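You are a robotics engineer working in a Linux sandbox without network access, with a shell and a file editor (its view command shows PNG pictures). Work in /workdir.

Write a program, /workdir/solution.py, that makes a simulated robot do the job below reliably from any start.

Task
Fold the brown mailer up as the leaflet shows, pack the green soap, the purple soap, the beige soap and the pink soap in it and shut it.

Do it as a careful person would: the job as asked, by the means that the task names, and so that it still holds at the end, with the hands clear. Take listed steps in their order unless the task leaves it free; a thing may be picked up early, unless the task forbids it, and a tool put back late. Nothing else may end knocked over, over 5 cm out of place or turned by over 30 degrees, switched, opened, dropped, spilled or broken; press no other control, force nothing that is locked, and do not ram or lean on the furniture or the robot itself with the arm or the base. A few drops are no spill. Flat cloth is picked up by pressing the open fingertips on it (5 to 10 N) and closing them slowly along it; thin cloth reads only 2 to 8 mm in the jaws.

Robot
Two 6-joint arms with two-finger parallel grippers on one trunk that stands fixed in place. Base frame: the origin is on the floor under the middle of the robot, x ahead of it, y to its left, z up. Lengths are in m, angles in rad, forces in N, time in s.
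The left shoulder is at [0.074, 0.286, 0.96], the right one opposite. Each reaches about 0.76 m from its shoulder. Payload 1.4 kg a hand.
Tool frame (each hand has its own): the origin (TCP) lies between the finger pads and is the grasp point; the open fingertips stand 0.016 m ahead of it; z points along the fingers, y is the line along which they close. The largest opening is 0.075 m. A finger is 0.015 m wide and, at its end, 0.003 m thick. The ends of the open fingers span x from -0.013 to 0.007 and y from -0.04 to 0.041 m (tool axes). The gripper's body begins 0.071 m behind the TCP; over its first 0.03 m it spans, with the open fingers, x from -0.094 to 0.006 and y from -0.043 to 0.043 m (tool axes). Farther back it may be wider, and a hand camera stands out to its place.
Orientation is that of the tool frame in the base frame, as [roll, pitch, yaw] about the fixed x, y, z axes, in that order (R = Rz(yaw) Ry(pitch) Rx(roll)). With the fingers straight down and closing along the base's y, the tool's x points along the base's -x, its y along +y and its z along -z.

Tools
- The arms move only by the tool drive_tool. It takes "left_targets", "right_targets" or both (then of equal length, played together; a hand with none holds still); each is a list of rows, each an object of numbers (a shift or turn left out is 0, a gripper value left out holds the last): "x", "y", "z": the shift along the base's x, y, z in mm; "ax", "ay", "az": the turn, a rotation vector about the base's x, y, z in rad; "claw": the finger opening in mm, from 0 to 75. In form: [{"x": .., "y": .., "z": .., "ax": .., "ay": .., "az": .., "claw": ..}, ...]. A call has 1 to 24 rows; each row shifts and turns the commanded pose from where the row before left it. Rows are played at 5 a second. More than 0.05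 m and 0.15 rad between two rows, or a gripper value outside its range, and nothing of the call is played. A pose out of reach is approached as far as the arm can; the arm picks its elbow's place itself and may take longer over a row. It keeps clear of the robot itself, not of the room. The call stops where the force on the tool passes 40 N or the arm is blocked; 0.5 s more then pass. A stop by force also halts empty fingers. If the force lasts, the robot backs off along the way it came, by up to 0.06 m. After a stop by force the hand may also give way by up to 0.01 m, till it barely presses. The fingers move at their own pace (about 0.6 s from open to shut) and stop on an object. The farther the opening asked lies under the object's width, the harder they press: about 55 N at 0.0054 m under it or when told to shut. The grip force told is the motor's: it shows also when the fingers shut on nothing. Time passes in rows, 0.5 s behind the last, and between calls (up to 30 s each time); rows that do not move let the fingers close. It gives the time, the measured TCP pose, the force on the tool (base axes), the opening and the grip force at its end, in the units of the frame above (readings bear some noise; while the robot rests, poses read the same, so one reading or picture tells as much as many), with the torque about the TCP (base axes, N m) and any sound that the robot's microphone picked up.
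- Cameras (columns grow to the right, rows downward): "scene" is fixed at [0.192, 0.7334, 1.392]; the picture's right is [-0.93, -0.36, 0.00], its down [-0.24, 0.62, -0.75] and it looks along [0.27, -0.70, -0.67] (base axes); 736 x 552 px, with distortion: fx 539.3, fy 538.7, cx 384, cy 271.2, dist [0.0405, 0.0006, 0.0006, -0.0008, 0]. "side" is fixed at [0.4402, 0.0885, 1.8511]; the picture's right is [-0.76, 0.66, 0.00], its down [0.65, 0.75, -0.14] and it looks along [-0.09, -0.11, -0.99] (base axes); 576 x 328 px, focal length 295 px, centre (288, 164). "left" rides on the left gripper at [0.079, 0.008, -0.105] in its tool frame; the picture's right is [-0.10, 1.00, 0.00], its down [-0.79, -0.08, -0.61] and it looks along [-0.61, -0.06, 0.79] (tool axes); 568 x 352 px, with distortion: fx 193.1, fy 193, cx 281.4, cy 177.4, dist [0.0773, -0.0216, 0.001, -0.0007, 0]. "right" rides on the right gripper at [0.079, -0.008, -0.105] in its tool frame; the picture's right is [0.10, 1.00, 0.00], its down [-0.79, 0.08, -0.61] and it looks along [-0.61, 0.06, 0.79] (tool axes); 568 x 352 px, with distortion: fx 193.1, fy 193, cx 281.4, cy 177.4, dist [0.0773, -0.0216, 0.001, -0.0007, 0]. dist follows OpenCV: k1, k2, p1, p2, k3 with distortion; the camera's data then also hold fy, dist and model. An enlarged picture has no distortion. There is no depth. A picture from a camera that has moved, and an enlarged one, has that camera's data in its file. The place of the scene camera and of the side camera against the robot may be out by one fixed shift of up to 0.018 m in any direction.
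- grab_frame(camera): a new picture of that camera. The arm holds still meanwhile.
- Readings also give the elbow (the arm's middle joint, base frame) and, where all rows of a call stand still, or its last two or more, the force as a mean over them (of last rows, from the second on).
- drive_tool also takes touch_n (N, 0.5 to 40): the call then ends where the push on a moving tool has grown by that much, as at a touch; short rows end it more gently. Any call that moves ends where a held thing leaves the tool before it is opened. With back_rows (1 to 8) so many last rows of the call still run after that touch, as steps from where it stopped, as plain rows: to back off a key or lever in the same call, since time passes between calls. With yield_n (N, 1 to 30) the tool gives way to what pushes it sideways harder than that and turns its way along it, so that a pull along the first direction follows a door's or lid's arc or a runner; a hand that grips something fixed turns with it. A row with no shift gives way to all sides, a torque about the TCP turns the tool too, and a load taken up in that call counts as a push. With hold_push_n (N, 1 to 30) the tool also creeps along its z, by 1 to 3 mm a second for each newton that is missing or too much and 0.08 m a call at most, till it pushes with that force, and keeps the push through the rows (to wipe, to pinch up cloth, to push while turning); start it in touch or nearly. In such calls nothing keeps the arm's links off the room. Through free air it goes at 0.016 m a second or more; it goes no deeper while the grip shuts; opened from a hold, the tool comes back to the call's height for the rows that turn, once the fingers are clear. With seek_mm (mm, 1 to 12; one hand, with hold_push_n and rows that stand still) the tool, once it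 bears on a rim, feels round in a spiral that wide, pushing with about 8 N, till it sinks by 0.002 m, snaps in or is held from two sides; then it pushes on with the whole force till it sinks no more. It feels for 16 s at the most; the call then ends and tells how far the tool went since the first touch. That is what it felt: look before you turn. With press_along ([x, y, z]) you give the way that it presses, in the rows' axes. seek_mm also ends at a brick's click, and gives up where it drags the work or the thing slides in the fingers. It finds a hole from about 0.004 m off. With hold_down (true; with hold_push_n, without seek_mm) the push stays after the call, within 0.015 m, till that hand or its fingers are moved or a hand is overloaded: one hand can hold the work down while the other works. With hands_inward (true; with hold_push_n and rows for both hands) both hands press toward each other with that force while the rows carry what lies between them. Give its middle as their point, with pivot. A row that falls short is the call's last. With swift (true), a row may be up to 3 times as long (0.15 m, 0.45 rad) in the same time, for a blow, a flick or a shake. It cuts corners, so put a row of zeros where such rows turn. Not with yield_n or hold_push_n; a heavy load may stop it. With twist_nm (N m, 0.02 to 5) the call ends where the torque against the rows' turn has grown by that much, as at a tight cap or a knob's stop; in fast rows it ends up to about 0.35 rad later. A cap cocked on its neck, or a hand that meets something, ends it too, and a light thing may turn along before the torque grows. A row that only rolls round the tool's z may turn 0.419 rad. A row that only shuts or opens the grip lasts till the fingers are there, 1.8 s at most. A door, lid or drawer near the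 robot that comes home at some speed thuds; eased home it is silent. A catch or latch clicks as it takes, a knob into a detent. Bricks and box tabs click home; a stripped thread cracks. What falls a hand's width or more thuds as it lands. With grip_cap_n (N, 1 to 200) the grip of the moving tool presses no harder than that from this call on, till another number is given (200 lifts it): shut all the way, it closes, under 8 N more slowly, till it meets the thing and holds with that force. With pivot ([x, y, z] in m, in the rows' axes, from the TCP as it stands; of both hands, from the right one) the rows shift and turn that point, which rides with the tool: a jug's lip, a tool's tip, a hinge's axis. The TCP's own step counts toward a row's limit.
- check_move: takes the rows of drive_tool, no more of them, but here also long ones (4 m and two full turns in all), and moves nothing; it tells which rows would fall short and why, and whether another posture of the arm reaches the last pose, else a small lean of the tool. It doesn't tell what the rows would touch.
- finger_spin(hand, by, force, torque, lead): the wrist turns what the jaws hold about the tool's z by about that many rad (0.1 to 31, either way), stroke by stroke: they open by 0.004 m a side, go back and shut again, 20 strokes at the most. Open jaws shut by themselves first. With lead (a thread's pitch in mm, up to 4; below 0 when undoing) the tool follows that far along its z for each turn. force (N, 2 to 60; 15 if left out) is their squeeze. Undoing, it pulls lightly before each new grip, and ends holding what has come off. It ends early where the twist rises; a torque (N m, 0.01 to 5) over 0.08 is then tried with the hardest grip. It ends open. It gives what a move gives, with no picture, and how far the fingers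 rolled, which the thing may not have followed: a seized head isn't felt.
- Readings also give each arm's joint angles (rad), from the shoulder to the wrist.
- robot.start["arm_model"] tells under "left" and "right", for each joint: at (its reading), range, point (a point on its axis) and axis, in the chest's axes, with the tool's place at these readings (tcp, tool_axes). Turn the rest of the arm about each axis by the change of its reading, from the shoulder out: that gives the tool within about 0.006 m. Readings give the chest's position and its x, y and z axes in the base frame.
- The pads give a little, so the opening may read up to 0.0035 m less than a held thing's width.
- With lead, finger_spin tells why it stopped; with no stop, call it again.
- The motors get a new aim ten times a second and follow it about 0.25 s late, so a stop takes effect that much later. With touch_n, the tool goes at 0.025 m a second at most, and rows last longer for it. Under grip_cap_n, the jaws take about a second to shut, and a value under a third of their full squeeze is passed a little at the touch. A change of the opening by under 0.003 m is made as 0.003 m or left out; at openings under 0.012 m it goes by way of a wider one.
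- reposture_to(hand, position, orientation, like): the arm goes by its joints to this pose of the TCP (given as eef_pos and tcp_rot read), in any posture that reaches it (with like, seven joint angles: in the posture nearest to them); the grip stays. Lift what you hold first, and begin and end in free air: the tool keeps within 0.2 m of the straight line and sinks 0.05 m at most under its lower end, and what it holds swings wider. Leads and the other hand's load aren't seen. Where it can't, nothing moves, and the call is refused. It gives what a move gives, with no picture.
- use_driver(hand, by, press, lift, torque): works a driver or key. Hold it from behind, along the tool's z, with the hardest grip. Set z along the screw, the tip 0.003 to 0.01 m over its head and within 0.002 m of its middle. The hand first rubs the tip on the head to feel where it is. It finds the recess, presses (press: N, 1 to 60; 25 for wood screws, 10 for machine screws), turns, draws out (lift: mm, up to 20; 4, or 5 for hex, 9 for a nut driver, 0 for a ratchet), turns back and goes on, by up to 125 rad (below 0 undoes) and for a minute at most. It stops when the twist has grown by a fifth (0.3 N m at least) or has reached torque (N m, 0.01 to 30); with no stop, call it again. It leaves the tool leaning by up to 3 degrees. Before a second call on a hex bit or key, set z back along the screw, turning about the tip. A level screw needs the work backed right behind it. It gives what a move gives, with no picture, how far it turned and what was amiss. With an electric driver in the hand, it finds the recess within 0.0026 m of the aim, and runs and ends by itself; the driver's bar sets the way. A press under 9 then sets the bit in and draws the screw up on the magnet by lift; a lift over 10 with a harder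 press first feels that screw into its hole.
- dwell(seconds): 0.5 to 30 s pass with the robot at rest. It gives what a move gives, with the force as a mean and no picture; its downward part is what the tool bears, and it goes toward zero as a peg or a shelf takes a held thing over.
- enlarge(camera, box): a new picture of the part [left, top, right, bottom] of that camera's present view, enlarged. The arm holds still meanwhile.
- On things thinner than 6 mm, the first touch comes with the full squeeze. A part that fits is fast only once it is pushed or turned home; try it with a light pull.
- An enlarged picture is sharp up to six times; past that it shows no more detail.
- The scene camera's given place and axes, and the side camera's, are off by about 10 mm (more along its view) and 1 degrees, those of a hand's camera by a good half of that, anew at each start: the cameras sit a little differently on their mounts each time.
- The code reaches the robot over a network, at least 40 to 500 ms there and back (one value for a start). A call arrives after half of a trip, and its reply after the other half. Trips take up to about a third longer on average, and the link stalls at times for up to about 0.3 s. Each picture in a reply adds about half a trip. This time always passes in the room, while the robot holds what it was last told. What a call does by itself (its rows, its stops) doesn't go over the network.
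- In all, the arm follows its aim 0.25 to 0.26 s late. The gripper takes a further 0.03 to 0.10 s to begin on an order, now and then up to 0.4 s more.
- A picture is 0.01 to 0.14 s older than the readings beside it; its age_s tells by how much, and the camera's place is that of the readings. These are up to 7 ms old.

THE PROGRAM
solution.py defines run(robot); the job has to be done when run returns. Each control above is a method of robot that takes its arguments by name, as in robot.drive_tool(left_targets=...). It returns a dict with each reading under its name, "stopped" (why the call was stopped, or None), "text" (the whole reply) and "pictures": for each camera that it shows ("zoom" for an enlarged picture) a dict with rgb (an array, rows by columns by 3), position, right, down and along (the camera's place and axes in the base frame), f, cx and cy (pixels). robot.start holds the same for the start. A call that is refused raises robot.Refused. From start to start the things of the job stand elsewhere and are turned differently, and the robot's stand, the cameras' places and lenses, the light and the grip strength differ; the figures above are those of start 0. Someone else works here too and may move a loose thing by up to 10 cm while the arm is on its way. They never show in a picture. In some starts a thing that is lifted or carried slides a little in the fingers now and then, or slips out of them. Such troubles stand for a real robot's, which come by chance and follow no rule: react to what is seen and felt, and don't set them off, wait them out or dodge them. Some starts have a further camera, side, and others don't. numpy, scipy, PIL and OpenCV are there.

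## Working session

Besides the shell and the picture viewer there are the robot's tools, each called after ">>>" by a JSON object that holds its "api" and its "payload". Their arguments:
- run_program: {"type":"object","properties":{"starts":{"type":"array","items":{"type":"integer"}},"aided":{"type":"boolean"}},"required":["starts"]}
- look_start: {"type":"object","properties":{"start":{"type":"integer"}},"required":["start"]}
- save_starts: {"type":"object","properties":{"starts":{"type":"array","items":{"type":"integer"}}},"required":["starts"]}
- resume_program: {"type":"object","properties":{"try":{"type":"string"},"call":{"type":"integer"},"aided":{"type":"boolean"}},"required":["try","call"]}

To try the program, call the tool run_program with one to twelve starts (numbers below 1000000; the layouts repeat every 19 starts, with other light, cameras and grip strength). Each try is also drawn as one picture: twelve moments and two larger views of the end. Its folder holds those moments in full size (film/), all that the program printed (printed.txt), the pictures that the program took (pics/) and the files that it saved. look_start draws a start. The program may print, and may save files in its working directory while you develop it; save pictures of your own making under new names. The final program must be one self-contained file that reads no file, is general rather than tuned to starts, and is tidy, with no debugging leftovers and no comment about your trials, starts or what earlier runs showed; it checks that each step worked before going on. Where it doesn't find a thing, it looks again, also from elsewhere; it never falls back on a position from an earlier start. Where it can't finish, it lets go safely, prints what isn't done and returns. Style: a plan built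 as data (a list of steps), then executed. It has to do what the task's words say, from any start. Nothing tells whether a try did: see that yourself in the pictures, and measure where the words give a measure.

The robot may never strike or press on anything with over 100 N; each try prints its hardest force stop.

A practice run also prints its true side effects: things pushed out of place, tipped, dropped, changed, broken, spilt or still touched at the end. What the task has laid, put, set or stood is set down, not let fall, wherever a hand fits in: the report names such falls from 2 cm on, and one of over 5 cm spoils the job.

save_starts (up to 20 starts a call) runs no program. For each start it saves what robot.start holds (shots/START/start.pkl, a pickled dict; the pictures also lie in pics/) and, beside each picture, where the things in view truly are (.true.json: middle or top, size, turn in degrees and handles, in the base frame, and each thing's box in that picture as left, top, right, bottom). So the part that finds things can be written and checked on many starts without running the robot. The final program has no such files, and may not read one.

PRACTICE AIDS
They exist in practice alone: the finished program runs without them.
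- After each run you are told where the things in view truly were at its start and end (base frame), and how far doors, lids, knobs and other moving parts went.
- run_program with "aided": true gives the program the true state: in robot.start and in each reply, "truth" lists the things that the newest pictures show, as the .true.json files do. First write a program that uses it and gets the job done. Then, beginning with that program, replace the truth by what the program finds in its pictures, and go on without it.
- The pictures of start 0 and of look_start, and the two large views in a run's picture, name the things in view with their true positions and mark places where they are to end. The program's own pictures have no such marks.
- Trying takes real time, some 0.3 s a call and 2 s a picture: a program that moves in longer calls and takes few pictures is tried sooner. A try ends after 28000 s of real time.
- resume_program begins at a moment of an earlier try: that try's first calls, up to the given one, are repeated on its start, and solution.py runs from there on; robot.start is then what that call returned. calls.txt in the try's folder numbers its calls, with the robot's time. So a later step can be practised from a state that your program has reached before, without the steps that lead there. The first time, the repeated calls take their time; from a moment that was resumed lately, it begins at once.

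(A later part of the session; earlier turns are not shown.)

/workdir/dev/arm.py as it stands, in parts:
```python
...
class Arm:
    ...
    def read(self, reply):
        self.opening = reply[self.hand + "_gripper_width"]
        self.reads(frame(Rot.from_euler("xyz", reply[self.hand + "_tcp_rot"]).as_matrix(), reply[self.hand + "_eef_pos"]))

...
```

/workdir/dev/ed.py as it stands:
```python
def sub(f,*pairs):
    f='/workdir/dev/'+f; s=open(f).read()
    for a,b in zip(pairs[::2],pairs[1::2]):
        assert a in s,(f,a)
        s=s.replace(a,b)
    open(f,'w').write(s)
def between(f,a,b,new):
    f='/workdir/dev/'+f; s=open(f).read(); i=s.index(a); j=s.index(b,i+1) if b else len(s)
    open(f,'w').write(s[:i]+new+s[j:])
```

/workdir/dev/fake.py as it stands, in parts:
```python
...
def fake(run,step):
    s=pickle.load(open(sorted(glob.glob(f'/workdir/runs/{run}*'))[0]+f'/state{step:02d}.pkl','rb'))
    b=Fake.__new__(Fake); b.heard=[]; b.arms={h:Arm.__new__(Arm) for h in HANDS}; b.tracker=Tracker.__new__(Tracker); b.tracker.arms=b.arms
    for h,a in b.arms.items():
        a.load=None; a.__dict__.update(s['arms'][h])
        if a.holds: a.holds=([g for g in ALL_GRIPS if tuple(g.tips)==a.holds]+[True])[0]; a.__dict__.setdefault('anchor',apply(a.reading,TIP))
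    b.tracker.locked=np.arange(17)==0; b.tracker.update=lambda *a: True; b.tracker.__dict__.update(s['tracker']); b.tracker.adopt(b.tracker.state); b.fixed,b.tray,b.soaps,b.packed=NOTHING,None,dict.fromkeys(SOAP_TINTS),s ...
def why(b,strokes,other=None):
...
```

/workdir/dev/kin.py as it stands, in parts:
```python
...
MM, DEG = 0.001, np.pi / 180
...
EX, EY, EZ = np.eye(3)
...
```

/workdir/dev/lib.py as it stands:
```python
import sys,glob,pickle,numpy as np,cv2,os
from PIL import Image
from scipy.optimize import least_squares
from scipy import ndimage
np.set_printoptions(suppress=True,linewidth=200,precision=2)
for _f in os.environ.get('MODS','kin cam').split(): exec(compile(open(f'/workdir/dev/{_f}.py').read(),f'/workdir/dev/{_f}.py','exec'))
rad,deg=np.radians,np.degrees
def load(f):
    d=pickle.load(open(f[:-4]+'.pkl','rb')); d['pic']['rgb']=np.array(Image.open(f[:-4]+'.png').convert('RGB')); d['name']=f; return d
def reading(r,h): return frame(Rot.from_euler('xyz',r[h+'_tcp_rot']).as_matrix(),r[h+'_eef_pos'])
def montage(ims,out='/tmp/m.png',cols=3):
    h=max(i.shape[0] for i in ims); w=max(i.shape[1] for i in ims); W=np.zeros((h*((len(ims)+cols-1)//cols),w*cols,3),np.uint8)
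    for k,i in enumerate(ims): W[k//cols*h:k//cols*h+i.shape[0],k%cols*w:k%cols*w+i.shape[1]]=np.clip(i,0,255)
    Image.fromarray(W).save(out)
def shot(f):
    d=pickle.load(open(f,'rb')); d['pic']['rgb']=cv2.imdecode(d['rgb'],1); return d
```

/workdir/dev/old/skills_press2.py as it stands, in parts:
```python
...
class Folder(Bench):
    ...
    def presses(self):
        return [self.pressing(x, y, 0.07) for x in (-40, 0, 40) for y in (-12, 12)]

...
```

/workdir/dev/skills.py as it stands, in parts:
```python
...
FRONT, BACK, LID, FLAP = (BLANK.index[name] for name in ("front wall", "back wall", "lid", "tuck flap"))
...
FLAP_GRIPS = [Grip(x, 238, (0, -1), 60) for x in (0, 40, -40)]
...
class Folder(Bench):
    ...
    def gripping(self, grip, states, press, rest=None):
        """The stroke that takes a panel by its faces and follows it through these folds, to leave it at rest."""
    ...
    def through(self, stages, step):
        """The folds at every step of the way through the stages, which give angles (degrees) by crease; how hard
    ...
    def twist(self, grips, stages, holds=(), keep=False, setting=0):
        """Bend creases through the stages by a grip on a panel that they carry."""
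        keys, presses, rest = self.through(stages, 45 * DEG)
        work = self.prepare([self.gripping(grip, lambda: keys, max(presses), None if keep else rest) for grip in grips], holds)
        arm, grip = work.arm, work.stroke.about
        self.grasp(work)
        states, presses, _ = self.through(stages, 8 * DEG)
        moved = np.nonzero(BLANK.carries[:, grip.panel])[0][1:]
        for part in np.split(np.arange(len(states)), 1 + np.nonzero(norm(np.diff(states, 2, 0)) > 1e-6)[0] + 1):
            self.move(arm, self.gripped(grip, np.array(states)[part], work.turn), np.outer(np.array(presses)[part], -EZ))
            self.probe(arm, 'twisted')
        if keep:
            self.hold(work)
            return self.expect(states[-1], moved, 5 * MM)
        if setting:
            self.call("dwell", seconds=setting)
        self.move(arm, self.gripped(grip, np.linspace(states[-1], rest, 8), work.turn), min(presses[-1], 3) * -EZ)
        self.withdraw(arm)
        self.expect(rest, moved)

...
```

```bash
cd /workdir; cat > /tmp/p.py <<'E'
exec(open('dev/ed.py').read())
sub('skills.py','np.linspace(states[-1], rest, 8), work.turn), min(presses[-1], 3) * -EZ)','np.linspace(states[-1], rest, 8), work.turn), np.linspace(presses[-1], 2, 8)[:, None] * -EZ)')
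E
python3 /tmp/p.py; cat >> dev/e0.py <<'E'
def crease(b,top=125): b.twist(FLAP_GRIPS,[({'tuck flap':20,'lid':-12},8),({'tuck flap':50,'lid':-21},12),({'tuck flap':90,'lid':-27},15),({'tuck flap':top,'lid':-31},17)],setting=3)
E
cat > /tmp/t3.py <<'E'
exec(open('/workdir/dev/fake.py').read())
for st in (14,15):
    b=fake('063',st)
    try: crease(b); print('ok',b.tracker.folds[[LID,FLAP]]/DEG)
    except Trouble as e:
        print(e); keys,_,rest=b.through([({'tuck flap':20,'lid':-12},8),({'tuck flap':50,'lid':-21},12),({'tuck flap':90,'lid':-27},15),({'tuck flap':125,'lid':-31},17)],45*DEG)
        why(b,[b.gripping(g,lambda:keys,17,rest) for g in FLAP_GRIPS])
E
python3 /tmp/t3.py
```

```text
no hand gets there
[  0. 238.] n82 | l reach0 +trunk0 clear30 best2.2 both0 | r reach9 +trunk9 clear5 best1.1 both0 [4.  5.  5.  5.  3.  0.2 4. ]
[ 40. 238.] n82 | l reach0 +trunk0 clear23 best2.2 both0 | r reach12 +trunk12 clear0 best1.0 both0 [5.  5.  5.  5.  0.9 0.  5. ]
[-40. 238.] n82 | l reach0 +trunk0 clear21 best2.1 both0 | r reach3 +trunk3 clear8 best1.1 both0 [2.7 2.8 2.8 2.5 1.4 0.  2.7]
no hand gets there
[  0. 238.] n82 | l reach0 +trunk0 clear7 best1.7 both0 | r reach0 +trunk0 clear2 best1.1 both0
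[ 40. 238.] n82 | l reach0 +trunk0 clear3 best1.3 both0 | r reach0 +trunk0 clear0 best0.9 both0
[-40. 238.] n82 | l reach0 +trunk0 clear2 best1.4 both0 | r reach0 +trunk0 clear7 best1.1 both0
```

```bash
cd /workdir; wc -l dev/*.py; cat dev/build.py; cat dev/e0.py
```

```text
   174 dev/arm.py
   258 dev/bench.py
   106 dev/blank.py
   134 dev/body.py
    13 dev/build.py
    59 dev/cam.py
   106 dev/debug.py
    61 dev/e0.py
    46 dev/e1.py
    39 dev/e2.py
    32 dev/e3.py
    24 dev/e4.py
     9 dev/ed.py
    42 dev/fake.py
   159 dev/kin.py
    16 dev/lib.py
    11 dev/mont.py
   151 dev/pack.py
     6 dev/pics.py
    10 dev/plot.py
    40 dev/show.py
   410 dev/skills.py
   110 dev/table.py
   250 dev/track.py
  2266 total
import sys,glob,pickle,base64,zlib,ast,os
# build.py exp.py [run step|cNNN]
mods=os.environ.get('MODS','kin cam blank body arm track table bench skills pack').split()
src=''.join(open(f'/workdir/dev/{m}.py').read() for m in mods)+open('/workdir/dev/debug.py').read()+'\n'+open(sys.argv[1]).read()
st=''
if len(sys.argv)>2:
    d=sorted(glob.glob(f'/workdir/runs/{sys.argv[2]}*'))[0]
    if sys.argv[3][0]=='c':
        n=int(sys.argv[3][1:]); s=pickle.load(open(glob.glob(f'{d}/c{n:04d}_*.pkl')[0],'rb'))['state']; s.update(calls=n,step=0); s.setdefault('bench',pickle.load(open(sorted(glob.glob(d+'/state*.pkl'))[-1],'rb'))['bench']); raw=pickle.dumps(s)
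    else: raw=open(f'{d}/state{int(sys.argv[3]):02d}.pkl','rb').read()
    st=base64.b64encode(zlib.compress(raw)).decode()
    print('resume',os.path.basename(d),'call',pickle.loads(raw)['calls'])
src+=f'\nSTATE={st!r}\n'; ast.parse(src); open('/workdir/solution.py','w').write(src)
BENCH=Packer
def setup(b):
    m=DBG.truth['brown mailer']; b.tracker.place[:]=m['centre'][0],m['centre'][1],m['yaw']*DEG
    b.calibrate()
def up(b,spots,rest,top,setting=0):
    for k in range(7):
        if b.tracker.folds[spots[0].panel]>rest*DEG: break
        b.pinch(spots,top*DEG,setting); b.survey()
def bend(b,name,spots,angle,lift=None): b.bend(name,[Spot(*s) for s in spots],angle*DEG,b.front_holds(),lift and lift*MM)
def ear(b,s): up(b,[Spot(s*136,77)],74,145)
FRONTWALL=(up,FRONT_RIM,82,148,12)
def go(b,x,y,yaw):
    for k in range(4):
        d=np.array([x,y,yaw*DEG])-b.tracker.place; n=int(max(norm(d[:2])/0.03,abs(d[2])/(10*DEG))+0.5)
        if n<1: break
        b.carry([b.tracker.place+d*(i+1)/n for i in range(n)]); b.survey()
def back(b,keep=False,side=('left','right')): b.twist(sum([EAR_GRIPS[s] for s in side],[]),[({'back wall':45},5),({'back wall':92},12)],keep=keep)
def fear(b,s): bend(b,s+' front ear',[(SIDES[s]*124,-98)],135)
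def outer(b,s): bend(b,s+' outer wall',[(SIDES[s]*195.3,y) for y in (-45,-10)],88,40)
def fix(b,**k):
    for n,a in k.items():
        i=[j for j,m in enumerate(BLANK.names) if ''.join(w[0] for w in m.split())==n][0]; b.tracker.folds[i]=a*DEG
def earholds(b,side): return b.holds(EAR_GRIPS[side])
def roll1(b,side): b.roll(side,earholds(b,OTHER[side]))
def roll2(b,side): b.roll(side,b.front_holds())
def wing(b,s,angle=160): b.bend(s+' wing',[Spot(SIDES[s]*120.7,y,14) for y in (172,180)],angle*DEG,b.holds(FLAP_GRIPS),setting=3)
def flap(b,angle=80,lid=55,back=16): b.twist(FLAP_GRIPS,[({'tuck flap':angle,'lid':5},6),({'tuck flap':back,'lid':lid},2)])
NO_SURVEY=('up','ear','go','keep')
def keep(b,side): back(b,True,(side,))
def lockwalls(b):
    for side in SIDES: b.tracker.lock([BLANK.index[f'{side} {n}'] for n in SIDE_PARTS],np.array([89.5,83.5,96.2,89.5,89.5])*DEG)
    b.tracker.lock([FRONT,BACK],np.array([89.5,90])*DEG)
def flap(b,angle=122): b.bend('tuck flap',[Spot(x,264.6,12) for x in (0,25,-25)],angle*DEG,b.holds(LID_GRIPS))
def lower(b,lid=52,flap=32): b.twist(FLAP_GRIPS,[({'tuck flap':flap,'lid':lid},3)])
def flaps(b):
    for k in range(3):
        if b.tracker.folds[FLAP]>57*DEG: break
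        flap(b); b.survey()
    else: raise Trouble('flap')
NO_SURVEY+=('flaps',)
def flap2(b,angle=90,lid=52,back=25): b.twist(FLAP_GRIPS,[({'tuck flap':30,'lid':-3},8),({'tuck flap':angle,'lid':-3},14),({'tuck flap':50,'lid':0},6),({'tuck flap':back,'lid':lid},2)])
def things(b):
    t=DBG.truth; so=[t[n] for n in SOAP_TINTS]
    mid=np.mean([s['centre'] for s in so],0); yaw=np.angle(np.mean([np.exp(1j*s['yaw']*DEG) for s in so]))
    b.tray=(np.abs((MAP-mid)@rot(EZ*yaw))[...,:2]<(0.085,0.08)).all(-1); b.fixed=fence(b.tray,[0.008])
    b.seek('green soap'); b.note_soaps(b.sight(b.arms['right']),list(SOAP_TINTS))
def pack(b,n):
    n+=' soap'
    for k in range(4):
        if n in b.packed: break
        try: b.pack(n)
        except Trouble as e: print('   TROUBLE',e)
    t=DBG.truth.get(n); m=DBG.truth['brown mailer']; M=on_table(*m['centre'][:2],m['yaw']*DEG)
    print('   packed',n in b.packed,'true',apply(inv(M),t['centre'])/MM,wrapped(t['yaw']-m['yaw'],180),'seen',apply(inv(b.tracker.box()),b.soaps[n][:3,3])/MM)
NO_SURVEY+=('things','pack')
def wings(b,s):
    for k in range(3):
        if b.tracker.folds[BLANK.index[s+' wing']]>78*DEG: break
        wing(b,s,145); b.survey()
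NO_SURVEY+=('wings',)
def crease(b,top=125): b.twist(FLAP_GRIPS,[({'tuck flap':20,'lid':-12},8),({'tuck flap':50,'lid':-21},12),({'tuck flap':90,'lid':-27},15),({'tuck flap':top,'lid':-31},17)],setting=3)
```

```bash
cd /workdir; cat dev/skills.py
```

```text
# ---------------------------------------------------------------- folding

CREASE_STIFFNESS = 2.1      # N m a rad, for each m of crease
SET_SHARE, SET_START = 0.57, 10 * DEG
FRONT, BACK, LID, FLAP = (BLANK.index[name] for name in ("front wall", "back wall", "lid", "tuck flap"))
WALL = 52.1 * MM
SETTING_TIME = 12


def set_by(rest, angle):
    """Where creases come to rest once they have been bent to the angle."""
    kept = SET_SHARE * np.sign(angle) * np.maximum(np.abs(angle) - SET_START, 0)
    return np.where(angle >= rest, np.maximum(rest, kept), np.where(angle < 0, np.minimum(rest, kept), rest))


def moments(rest, folds):
    return CREASE_STIFFNESS * BLANK.hinged * (folds - set_by(rest, folds))


class Spot:
    """A place on a panel's rim (mm, in the flat drawing), to be pushed from behind at a depth from the rim."""

    def __init__(self, x, y, depth=11):
        self.point, self.depth = np.array([x, y, 0]) * MM, depth * MM
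        nearest = np.argmin(norm(BLANK.points - self.point) + BLANK.at_root)
        self.panel, self.out = BLANK.owner[nearest], BLANK.normals[nearest]
        self.creases = np.nonzero(BLANK.carries[:, self.panel])[0][1:]
        outward = BLANK.outward[self.panel]
        self.length = (self.point - BLANK.crease[self.panel]) @ outward
        self.root = frame(axes(EZ, np.cross(EZ, outward)), self.point - self.length * outward)

    def rim(self, frames):
        """The spot's place, the way out of the panel there, and the way in which it is pushed."""
        T = frames[self.panel]
        return apply(T, self.point), T[:3, :3] @ self.out, T[:3, 2]

    def levers(self, frames):
        """How the spot moves with each crease that carries it."""
        hinges, ways = BLANK.hinges(frames)
        edge, out, _ = self.rim(frames)
        return np.cross(ways, edge - self.depth / 2 * out - hinges)[self.creases]

    def touched(self, frames, turns):
        """Tool poses in which the shut fingers reach past the rim and touch the panel, how squarely they bear,
        and how much they do so with their side instead of their end."""
        edge, out, normal = self.rim(frames)
        along, ahead = np.cross(out, normal), turns[..., 2]
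        flat = unit(ahead - (ahead @ along)[..., None] * along)
        on_face = (flat @ normal > 0)[..., None]
        side = np.where(on_face, normal, np.cross(flat, along))
        pose = touching(turns, edge - normal * HALF_CARD + self.depth * np.where(on_face, -out, flat), side, self.depth)
        return pose, side @ normal, finger_reach(turns, normal, 1) - finger_reach(turns, normal, 0)


class Grip:
    """Where the fingertips lie on a panel that is held by its faces (mm, in the flat drawing), and how they point."""

    def __init__(self, x, y, inward, lean):
        self.tips, self.inward, self.lean = np.array([x, y, 0]) * MM, unit([*inward, 0]), lean
        self.panel = BLANK.panel_at(self.tips)


FRONT_GRIPS = [Grip(x, -85, (0, 1), 54) for x in (30, -30, 55, -55)]
EAR_GRIPS = {side: [Grip(s * x, y, (-s, -1.1), 15) for x, y in ((112, 85), (112, 89), (108, 90))] for side, s in SIDES.items()}
FLAP_GRIPS = [Grip(x, 238, (0, -1), 60) for x in (0, 40, -40)]
LID_GRIPS = [Grip(s * 65, 189, (-s, -0.9), 21) for s in (1, -1)]
ALL_GRIPS = FRONT_GRIPS + FLAP_GRIPS + LID_GRIPS + sum(EAR_GRIPS.values(), [])
SIDE_PARTS = ("outer wall", "wall top", "inner wall", "front ear", "back ear")
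ROLL = np.array([(87, 88, 60, -2, 0), (68, 84, 60, -3, -1), (55, 72, 60, -3, -3), (50, 55, 60, -3, -5), (51, 44, 54, -3, -5),
                 (55, 35, 38, -3, -4), (60, 28, 29, -3, -5), (67, 20, 22, -2, -10), (80, 17, 8, 0, 0)])
LOWER = np.array([(10, 72), (32, 74), (54, 70)]) * DEG
TUCK = np.array([(55, 8), (84, 15), (86, 42), (84, 60), (81, 72), (75, 84), (66, 93), (58, 100), (56, 112), (64, 114), (72, 110)]) * DEG
FRONT_RIM = [Spot(x, -108.3) for x in (25, -25, 56, -56)]


class Folder(Bench):
    """The ways in which the hands work the card."""

    def calibrate(self):
        """Find where each hand's camera sits."""
        for arm, side in zip(self.arms.values(), (1, -1)):
            self.restart(arm)
            self.move(arm, frame(axes(-EZ, -EX), (0.4, 0.24 * side, 0.93)), pace=0.03)
            shots = []
            for opening in (0.075, 0.05, 0.025):
                self.set_claw(arm, opening)
                shots.append((self.shoot(arm), arm.opening))
            arm.mount, share = find_mount(MOUNTS[arm.hand], shots)
            if share < 0.6:
                raise Trouble(f"the {arm.hand} camera doesn't show its fingers")

    def folded(self, name, angle):
        folds = self.tracker.folds.copy()
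        folds[BLANK.index[name]] = angle
        return folds

    def expect(self, folds, creases, slid=3 * MM):
        """These creases were worked, and should now stand as in folds."""
        self.tracker.doubt(slid, np.nonzero(self.tracker.folds > 10 * DEG)[0], DEG)
        self.tracker.doubt(0, creases)
        self.tracker.folds[:] = np.where(self.tracker.locked, self.tracker.folds, folds)

    def pinching(self, spot, heel, tilts, widths):
        """One finger stands heel behind the spot's crease, and the hand leans back about it."""
        foot = np.array([0, heel, HALF_CARD])
        above = EZ * (0.015 + spot.length * np.sin(self.tracker.folds[spot.panel]))

        def course(turns):
            poses = [about(foot + 2 * MM * EY, -EX, tilt) @ touching(turns, foot - EY * width / 2, -EZ) for tilt, width in zip(tilts, widths)]
            return self.tracker.box() @ spot.root @ np.array([shifted(poses[0], above), *poses]), -4 * turns[..., 2, 2] - 4
        scene = without(self.mailer_cloud()[BLANK.skin_owner != spot.panel], apply(self.tracker.box() @ spot.root, foot), 0.07)
        return Stroke(course, straddling(EY, -EZ, 35), [scene] * (len(widths) + 1), [widths[0], *widths], press=20)

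    def pinch(self, spots, top, setting=0):
        """Take a panel a stretch further toward the angle top, between one finger on its rim and one behind its crease."""
        rest, panel, length = self.tracker.folds.copy(), spots[0].panel, spots[0].length
        flat, heel = rest[panel] < 8 * DEG, min(46 * MM, 67 * MM - length * np.cos(rest[panel]))
        tilts = np.linspace(-2, 36 if flat else 46, 5) * DEG
        angles = tilts + np.arcsin(np.minimum(np.sin(rest[panel]) + heel / length * np.sin(tilts), max(0.85, np.sin(rest[panel]))))
        if angles[-1] - tilts[-1] > 50 * DEG:
            angles = np.r_[angles, np.linspace(angles[-1], top if heel > 36 * MM else 130 * DEG, 4)[1:]]
            tilts = np.r_[tilts, [tilts[-1]] * 3]
        across = angles - tilts
        widths = np.where(across < np.pi / 2, heel * np.cos(tilts) + length * np.cos(across), heel * np.sin(angles) / np.sin(np.maximum(across, 1)))
        widths = np.r_[widths[0] + 7 * MM, widths - MM]
        work = self.prepare([self.pinching(spot, heel, np.r_[tilts[0], tilts], widths) for spot in spots])
        arm, poses = work.arm, work.poses()
        self.move(arm, poses[1], pace=0.008)
        poses = shifted(poses, self.land(arm) * EZ)
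        self.move(arm, poses[2], -9 * EZ, claws=widths[1] - 5 * MM * flat, grip_cap_n=9 if flat else 30)
        self.set_claw(arm, arm.claw)
        if flat:
            self.move(arm, poses[2], -20 * EZ)
            self.set_claw(arm, widths[1] - 14 * MM, grip_cap_n=6)
        self.move(arm, poses[2:], np.outer(np.interp(angles / DEG, [120, 150], [-20, -24]), EZ), claws=None if flat else widths[1:])
        self.probe(arm, 'up')
        if angles[-1] == top and setting:
            self.call("dwell", seconds=setting)
        self.move(arm, poses[:1:-1][1:], -7 * EZ, claws=np.minimum(widths[::-1][1:-1] + 8 * MM, widths[0]))
        self.move(arm, poses[0], claws=widths[0])
        self.expect(set_by(rest, self.folded(BLANK.names[panel], angles[-1])), [panel], 5 * MM)

    def land(self, arm):
        """Bear lightly on what lies under the fingertips; gives how much higher it lies than was thought."""
        self.move(arm, arm.aim, -6 * EZ)
        return min(max(arm.miss()[2], -3 * MM), 4 * MM)

    def gripped(self, grip, states, turns):
        local = frame(turns, grip.tips - turns @ TIP)
        return [self.tracker.frames(folds)[grip.panel] @ local for folds in states]

    def gripping(self, grip, states, press, rest=None):
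        """The stroke that takes a panel by its faces and follows it through these folds, to leave it at rest."""
        def course(turns):
            poses = self.gripped(grip, states(), turns)
            left = [] if rest is None else [backed(self.gripped(grip, [rest], turns)[0], GRIP_LEAVE)]
            return [backed(poses[0], GRIP_LEAVE), *poses, *left], turns[..., 2] @ grip.inward
        held = [self.mailer_cloud(folds)[BLANK.skin_owner != grip.panel] for folds in states()]
        left = [] if rest is None else [self.mailer_cloud(rest)]
        openings = [GRIP_OPENING] * 2 + [4 * MM] * (len(held) - 1) + [GRIP_OPENING] * len(left)
        return Stroke(course, straddling(EZ, grip.inward, grip.lean, 3), [self.mailer_cloud(), *held, *left], openings, grip, press)

    def through(self, stages, step):
        """The folds at every step of the way through the stages, which give angles (degrees) by crease; how hard
        the hand is to bear down in each; and where the creases come to rest afterwards."""
        states, presses, rest = [self.tracker.folds.copy()], [0], self.tracker.folds.copy()
        for angles, press in stages:
            goal = states[-1].copy()
            goal[[BLANK.index[name] for name in angles]] = np.array(list(angles.values())) * DEG
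            count = 2 + int(np.abs(goal - states[-1]).max() / step)
            states += list(np.linspace(states[-1], goal, count)[1:])
            presses += list(np.linspace(presses[-1], press, count)[1:])
            rest = set_by(rest, goal)
        return states, presses, rest

    def twist(self, grips, stages, holds=(), keep=False, setting=0):
        """Bend creases through the stages by a grip on a panel that they carry."""
        keys, presses, rest = self.through(stages, 45 * DEG)
        work = self.prepare([self.gripping(grip, lambda: keys, max(presses), None if keep else rest) for grip in grips], holds)
        arm, grip = work.arm, work.stroke.about
        self.grasp(work)
        states, presses, _ = self.through(stages, 8 * DEG)
        moved = np.nonzero(BLANK.carries[:, grip.panel])[0][1:]
        for part in np.split(np.arange(len(states)), 1 + np.nonzero(norm(np.diff(states, 2, 0)) > 1e-6)[0] + 1):
            self.move(arm, self.gripped(grip, np.array(states)[part], work.turn), np.outer(np.array(presses)[part], -EZ))
            self.probe(arm, 'twisted')
        if keep:
            self.hold(work)
            return self.expect(states[-1], moved, 5 * MM)
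        if setting:
            self.call("dwell", seconds=setting)
        self.move(arm, self.gripped(grip, np.linspace(states[-1], rest, 8), work.turn), np.linspace(presses[-1], 2, 8)[:, None] * -EZ)
        self.withdraw(arm)
        self.expect(rest, moved)

    def holds(self, grips):
        return [self.gripping(grip, lambda: [self.tracker.folds], HOLDING_PUSH) for grip in grips]

    def front_holds(self):
        return self.holds(FRONT_GRIPS)

    def pressing(self, x, y, opening=0.07):
        """The stroke that stands the open fingertips on the base, to both sides of the place x, y (mm)."""
        place = np.array([x * MM, y * MM, HALF_CARD])

        def course(turns):
            pose = self.tracker.box() @ touching(turns, place, -EZ)
            feet = np.abs(place) + np.abs(turns[..., 1]) * opening / 2
            return [shifted(backed(pose, 0.012), 0.012 * EZ), pose], np.where((feet[..., 0] < 0.08) & (feet[..., 1] < 0.05), -turns[..., 2, 2], -9)
        turns = np.vstack([straddling(rot(EZ * way) @ EX, -EZ, 45, 15) for way in np.arange(0, 180, 15) * DEG])
        return Stroke(course, turns, [self.mailer_cloud()[BLANK.skin_owner > 0]] * 2, [opening] * 2, None, HOLDING_PUSH)

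    def carrying(self, hold, places):
        """A hold on the mailer that goes on to take it through these places."""
        motions = [on_table(*place) @ inv(self.tracker.box()) for place in places]

        def course(turns):
            poses, merit = hold.course(turns)
            return [*poses, *(motion @ poses[-1] for motion in motions)], merit
        return hold._replace(course=course, scenes=hold.scenes + [NOTHING] * len(places), openings=hold.openings + hold.openings[-1:] * len(places))

    def carry(self, places):
        """Slide the mailer along the places, as far as one hand can take it."""
        self.let_go()
        gripped = self.tracker.folds[FRONT] > 60 * DEG
        holds = self.front_holds() if gripped else [self.pressing(x, y) for x, y in ((0, 10), (-40, 0), (40, 0))]
        for count in range(len(places), 0, -1):
            found = [self.best(arm, [self.carrying(hold, places[:count]) for hold in holds]) for arm in self.arms.values()]
            if any(found):
                break
        else:
            raise Trouble("no hand can move the mailer")
        work = max(filter(None, found), key=lambda choice: choice.score)
        arm, before = work.arm, self.tracker.place.copy()
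        self.arrive(work)
        if gripped:
            self.grasp(work)
        else:
            self.move(arm, work.poses()[1], pace=0.008)
            self.move(arm, shifted(arm.aim, self.land(arm) * EZ), -HOLDING_PUSH * EZ)
        held = inv(self.tracker.box()) @ arm.aim
        self.move(arm, [on_table(*place) @ held for place in places[:count]], arm.force)
        self.tracker.place[:] = places[count - 1]
        self.move(arm, arm.aim)
        self.withdraw(arm)
        self.expect(self.tracker.folds, [], 6 * MM)

    def pushing(self, spot, states, merit=0, press=0):
        """The stroke that pushes a panel at the spot through these folds."""
        edge, out, normal = spot.rim(self.tracker.frames(states[0]))

        def course(turns):
            turns = self.tracker.box()[:3, :3] @ turns
            poses, square, sidelong = zip(*(spot.touched(self.tracker.frames(folds), turns) for folds in states))
            _, out, normal = spot.rim(self.tracker.frames(states[0]))
            back = 0.025 * out + 0.02 * EZ if edge[2] < TABLE + 0.013 else -0.014 * normal - (0.008 + spot.depth / 2) * turns[..., 2]
            return [shifted(poses[0], back), *poses], merit + 2 - 3 * np.mean(sidelong, 0) - 9 * (np.min(square, 0) < 0.6)
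        scenes = [without(self.mailer_cloud(folds), spot.rim(self.tracker.frames(folds))[0], spot.depth + 0.009) for folds in states]
        return Stroke(course, TURNS, scenes[:1] + scenes, [0] * (len(scenes) + 1), spot, press)

    def set_against(self, work):
        """Bring the pushing fingers up to their spot, from just short of it."""
        normal = work.stroke.about.rim(self.tracker.frames())[2]
        self.move(work.arm, shifted(work.poses()[1], -4 * MM * normal), pace=0.008, settle=3, within=1.5 * MM)

    def push(self, work, states, rest, load=1):
        """Lead the pushing hand through these folds, after the hand that holds the mailer if that gives way."""
        arm, spot, holder = work.arm, work.stroke.about, self.other(work.arm)
        poses, forces = [], []
        for folds in states:
            frames = self.tracker.frames(folds)
            levers, wanted = spot.levers(frames), moments(rest, folds)[spot.creases]
            worked = spot.creases[-2:] if spot.panel == FLAP else spot.creases[np.abs(wanted) > 1e-6][-1:]
            rows = np.isin(spot.creases, worked)
            poses.append(spot.touched(frames, self.tracker.box()[:3, :3] @ work.turn)[0])
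            force = np.linalg.lstsq(levers[rows], wanted[rows], rcond=None)[0] if rows.any() else np.zeros(3)
            _, out, normal = spot.rim(frames)
            drag, grip = force @ out, 0.3 * abs(force @ normal)
            forces.append(load * (force + (np.clip(drag, -grip, grip) - drag) * out))
        self.move(arm, shifted(np.array(poses), holder.gave()), forces, pace=0.008)
        arm.aim = shifted(poses[-1], holder.gave())
        self.settle(arm, 2 * (load > 0), 2 * MM)

    def slip_under(self, work, lift):
        """The holding hand lifts the mailer by its front wall, so that this hand's fingers get under it."""
        holder = self.other(work.arm)
        held, push = holder.aim, holder.force
        self.move(holder, [held, shifted(held, lift * EZ)])
        self.move(work.arm, work.poses()[1], pace=0.008, settle=1)
        self.move(holder, [held, held], [0 * EZ, push])

    def bend(self, name, spots, angle, holds, lift=None, setting=0):
        """Push the named crease to the angle, at one of the spots, and let it go."""
        crease, before = BLANK.index[name], self.tracker.folds.copy()
        low = spots[0].rim(self.tracker.frames())[0][2] < TABLE + 0.012
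        start = self.folded(name, before[crease] + low * 0.011 / norm(spots[0].levers(self.tracker.frames())[list(spots[0].creases).index(crease)]))
        end = self.folded(name, angle)
        keys = np.linspace(start, end, 2 + int((angle - start[crease]) / (30 * DEG)))
        work = self.prepare([self.pushing(spot, keys, -0.2 * k) for k, spot in enumerate(spots)], holds)
        arm, spot = work.arm, work.stroke.about
        if low:
            self.slip_under(work, lift)
        else:
            self.set_against(work)
            self.probe(arm, f'set miss{arm.miss() / MM}')
        for a, b in zip(keys, keys[1:]):
            self.push(work, np.linspace(a, b, 4)[1:], before)
            self.probe(arm, f'{b[crease] / DEG:.0f} miss{arm.miss() / MM} holder{self.other(arm).gave() / MM}')
        if setting:
            self.call("dwell", seconds=setting)
        self.release(work, end, before)

    def rolled(self, side, folds):
        folds = folds.copy()
        folds[[BLANK.index[f"{side} {name}"] for name in SIDE_PARTS]] = np.pi / 2
        return folds

    def rolling(self, side, y, folds):
        """The stroke that pushes a side wall up, rolls its inner wall over and squeezes the two together."""
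        s, outer = SIDES[side], folds[BLANK.index[f"{side} outer wall"]]
        rising = [(93 + 108 * np.cos(a), 108 * np.sin(a) - 20, 60) for a in np.linspace(outer, 85 * DEG, 3)]
        path = np.array([np.add(rising[0], (14, 0, 0)), *rising, *ROLL[:, :3]]) * MM

        def course(turns):
            return [self.tracker.box() @ touching(turns, np.array([s * (x + opening / 2), y * MM, z]), -EZ) for x, z, opening in path], -turns[..., 2, 2]
        own = np.isin(BLANK.skin_owner, [BLANK.index[f"{side} {name}"] for name in SIDE_PARTS])
        scenes = [self.mailer_cloud(folds)] + [self.mailer_cloud(folds)[~own]] * (len(path) - 1)
        return Stroke(course, straddling(EX, -EZ, 45), scenes, list(path[:, 2]), side)

    def roll(self, side, holds):
        work = self.prepare([self.rolling(side, y, self.tracker.folds) for y in (-20, -5, 10)], holds)
        arm, poses, openings = work.arm, work.poses(), work.stroke.openings
        outward = self.tracker.box()[:3, 0] * SIDES[side]
        pushes = np.vstack([[[0, 0], [0, 0], [-1, 0], [-1.5, 0]], ROLL[:, 3:]]) @ [outward, EZ]
        for a, b in ((1, 5), (5, 8), (8, 11), (11, 12)):
            self.move(arm, poses[a:b], pushes[a:b], pace=0.008, claws=openings[a:b], grip_cap_n=CARD_GRIP)
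            self.probe(arm, 'roll')
        self.heard.clear()
        for lean in (5, 7, 9):
            self.move(arm, poses[-1], claws=3 * MM)
            self.set_claw(arm, 3 * MM)
            self.probe(arm, 'squeezed')
            arm.aim = arm.pose()
            self.move(arm, arm.aim, lean * (outward - EZ))
            self.set_claw(arm, 12 * MM)
            self.probe(arm, 'eased')
            if self.heard.count("click") >= 2:
                break
        self.move(arm, arm.aim, claws=0.022)
        self.withdraw(arm, 0.06)
        self.expect(self.rolled(side, self.tracker.folds), [BLANK.index[f"{side} {name}"] for name in SIDE_PARTS])

    def lidded(self, lid, flap):
        folds = self.folded("lid", lid)
        folds[FLAP] = flap
        return folds

    def lower_lid(self):
        """Bear down on the flap till the lid has taken a set toward the front."""
        before = self.tracker.folds.copy()
        keys = [before] + [self.lidded(max(lid, before[LID]), max(flap, before[FLAP])) for lid, flap in LOWER]
        work = self.prepare([self.pushing(Spot(x, 264.6, 18), keys) for x in (0, 20, -20)])
        self.set_against(work)
        for a, b in zip(keys, keys[1:]):
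            self.push(work, np.linspace(a, b, 3)[1:], before)
            self.probe(work.arm, f'{b[[LID, FLAP]] / DEG} miss{work.arm.miss() / MM}')
        self.release(work, keys[-1], before)

    def release(self, work, bent, before):
        """Let the pushed panel spring back against the hand, and take that off it."""
        rest = set_by(before, bent)
        self.push(work, np.linspace(bent, rest, 6)[1:], before, 0)
        self.move(work.arm, self.pushing(work.stroke.about, [rest]).course(work.turn)[0][0])
        self.expect(rest, work.stroke.about.creases)

    def tuck(self):
        """One hand backs the mailer at the lid's hinge, the other folds the flap in behind the front wall."""
        rest = self.tracker.folds.copy()
        keys = [rest] + [self.lidded(max(lid, rest[LID]), max(flap, rest[FLAP] + min(flap, 15 * DEG))) for lid, flap in TUCK]
        self.let_go()
        work, hold = self.plan([self.pushing(Spot(x, 264.6, 12), keys) for x in (0, 20, -20)],
                               [self.pushing(Spot(x, 108.3), [rest]) for x in (0, 20, -20)])
        arm, holder = work.arm, hold.arm
        self.arrive(hold)
        self.move(holder, hold.poses()[1], pace=0.006)
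        self.hold(hold)
        self.probe(holder, 'held')
        self.arrive(work)
        self.set_against(work)
        for a, b in zip(keys, keys[1:]):
            self.push(work, np.linspace(a, b, 4)[1:], rest)
            rest = set_by(rest, b)
            self.probe(arm, f'{b[[LID, FLAP]] / DEG} miss{arm.miss() / MM} holder{holder.gave() / MM}')
        self.move(arm, arm.aim)
        self.move(arm, backed(arm.aim, 0.03))
        self.probe(arm, 'off')
        self.let_go()
        self.expect(self.lidded(TUCK[-1, 0], 102 * DEG), [LID, FLAP])

    def press_lid(self):
        work = self.prepare([self.pushing(Spot(x, 217.6, 15), [self.tracker.folds, self.lidded(90 * DEG, 90 * DEG)], press=HOLDING_PUSH) for x in (0, 20, -20)])
        arm = work.arm
        self.move(arm, work.poses()[1:], [0 * EZ, -4 * EZ], pace=0.008)
        self.probe(arm, 'down')
        self.move(arm, arm.aim, -10 * EZ)
        self.probe(arm, 'pressed')
        self.move(arm, shifted(arm.aim, 0.05 * EZ))
        self.expect(self.lidded(90 * DEG, 90 * DEG), [LID, FLAP])
```

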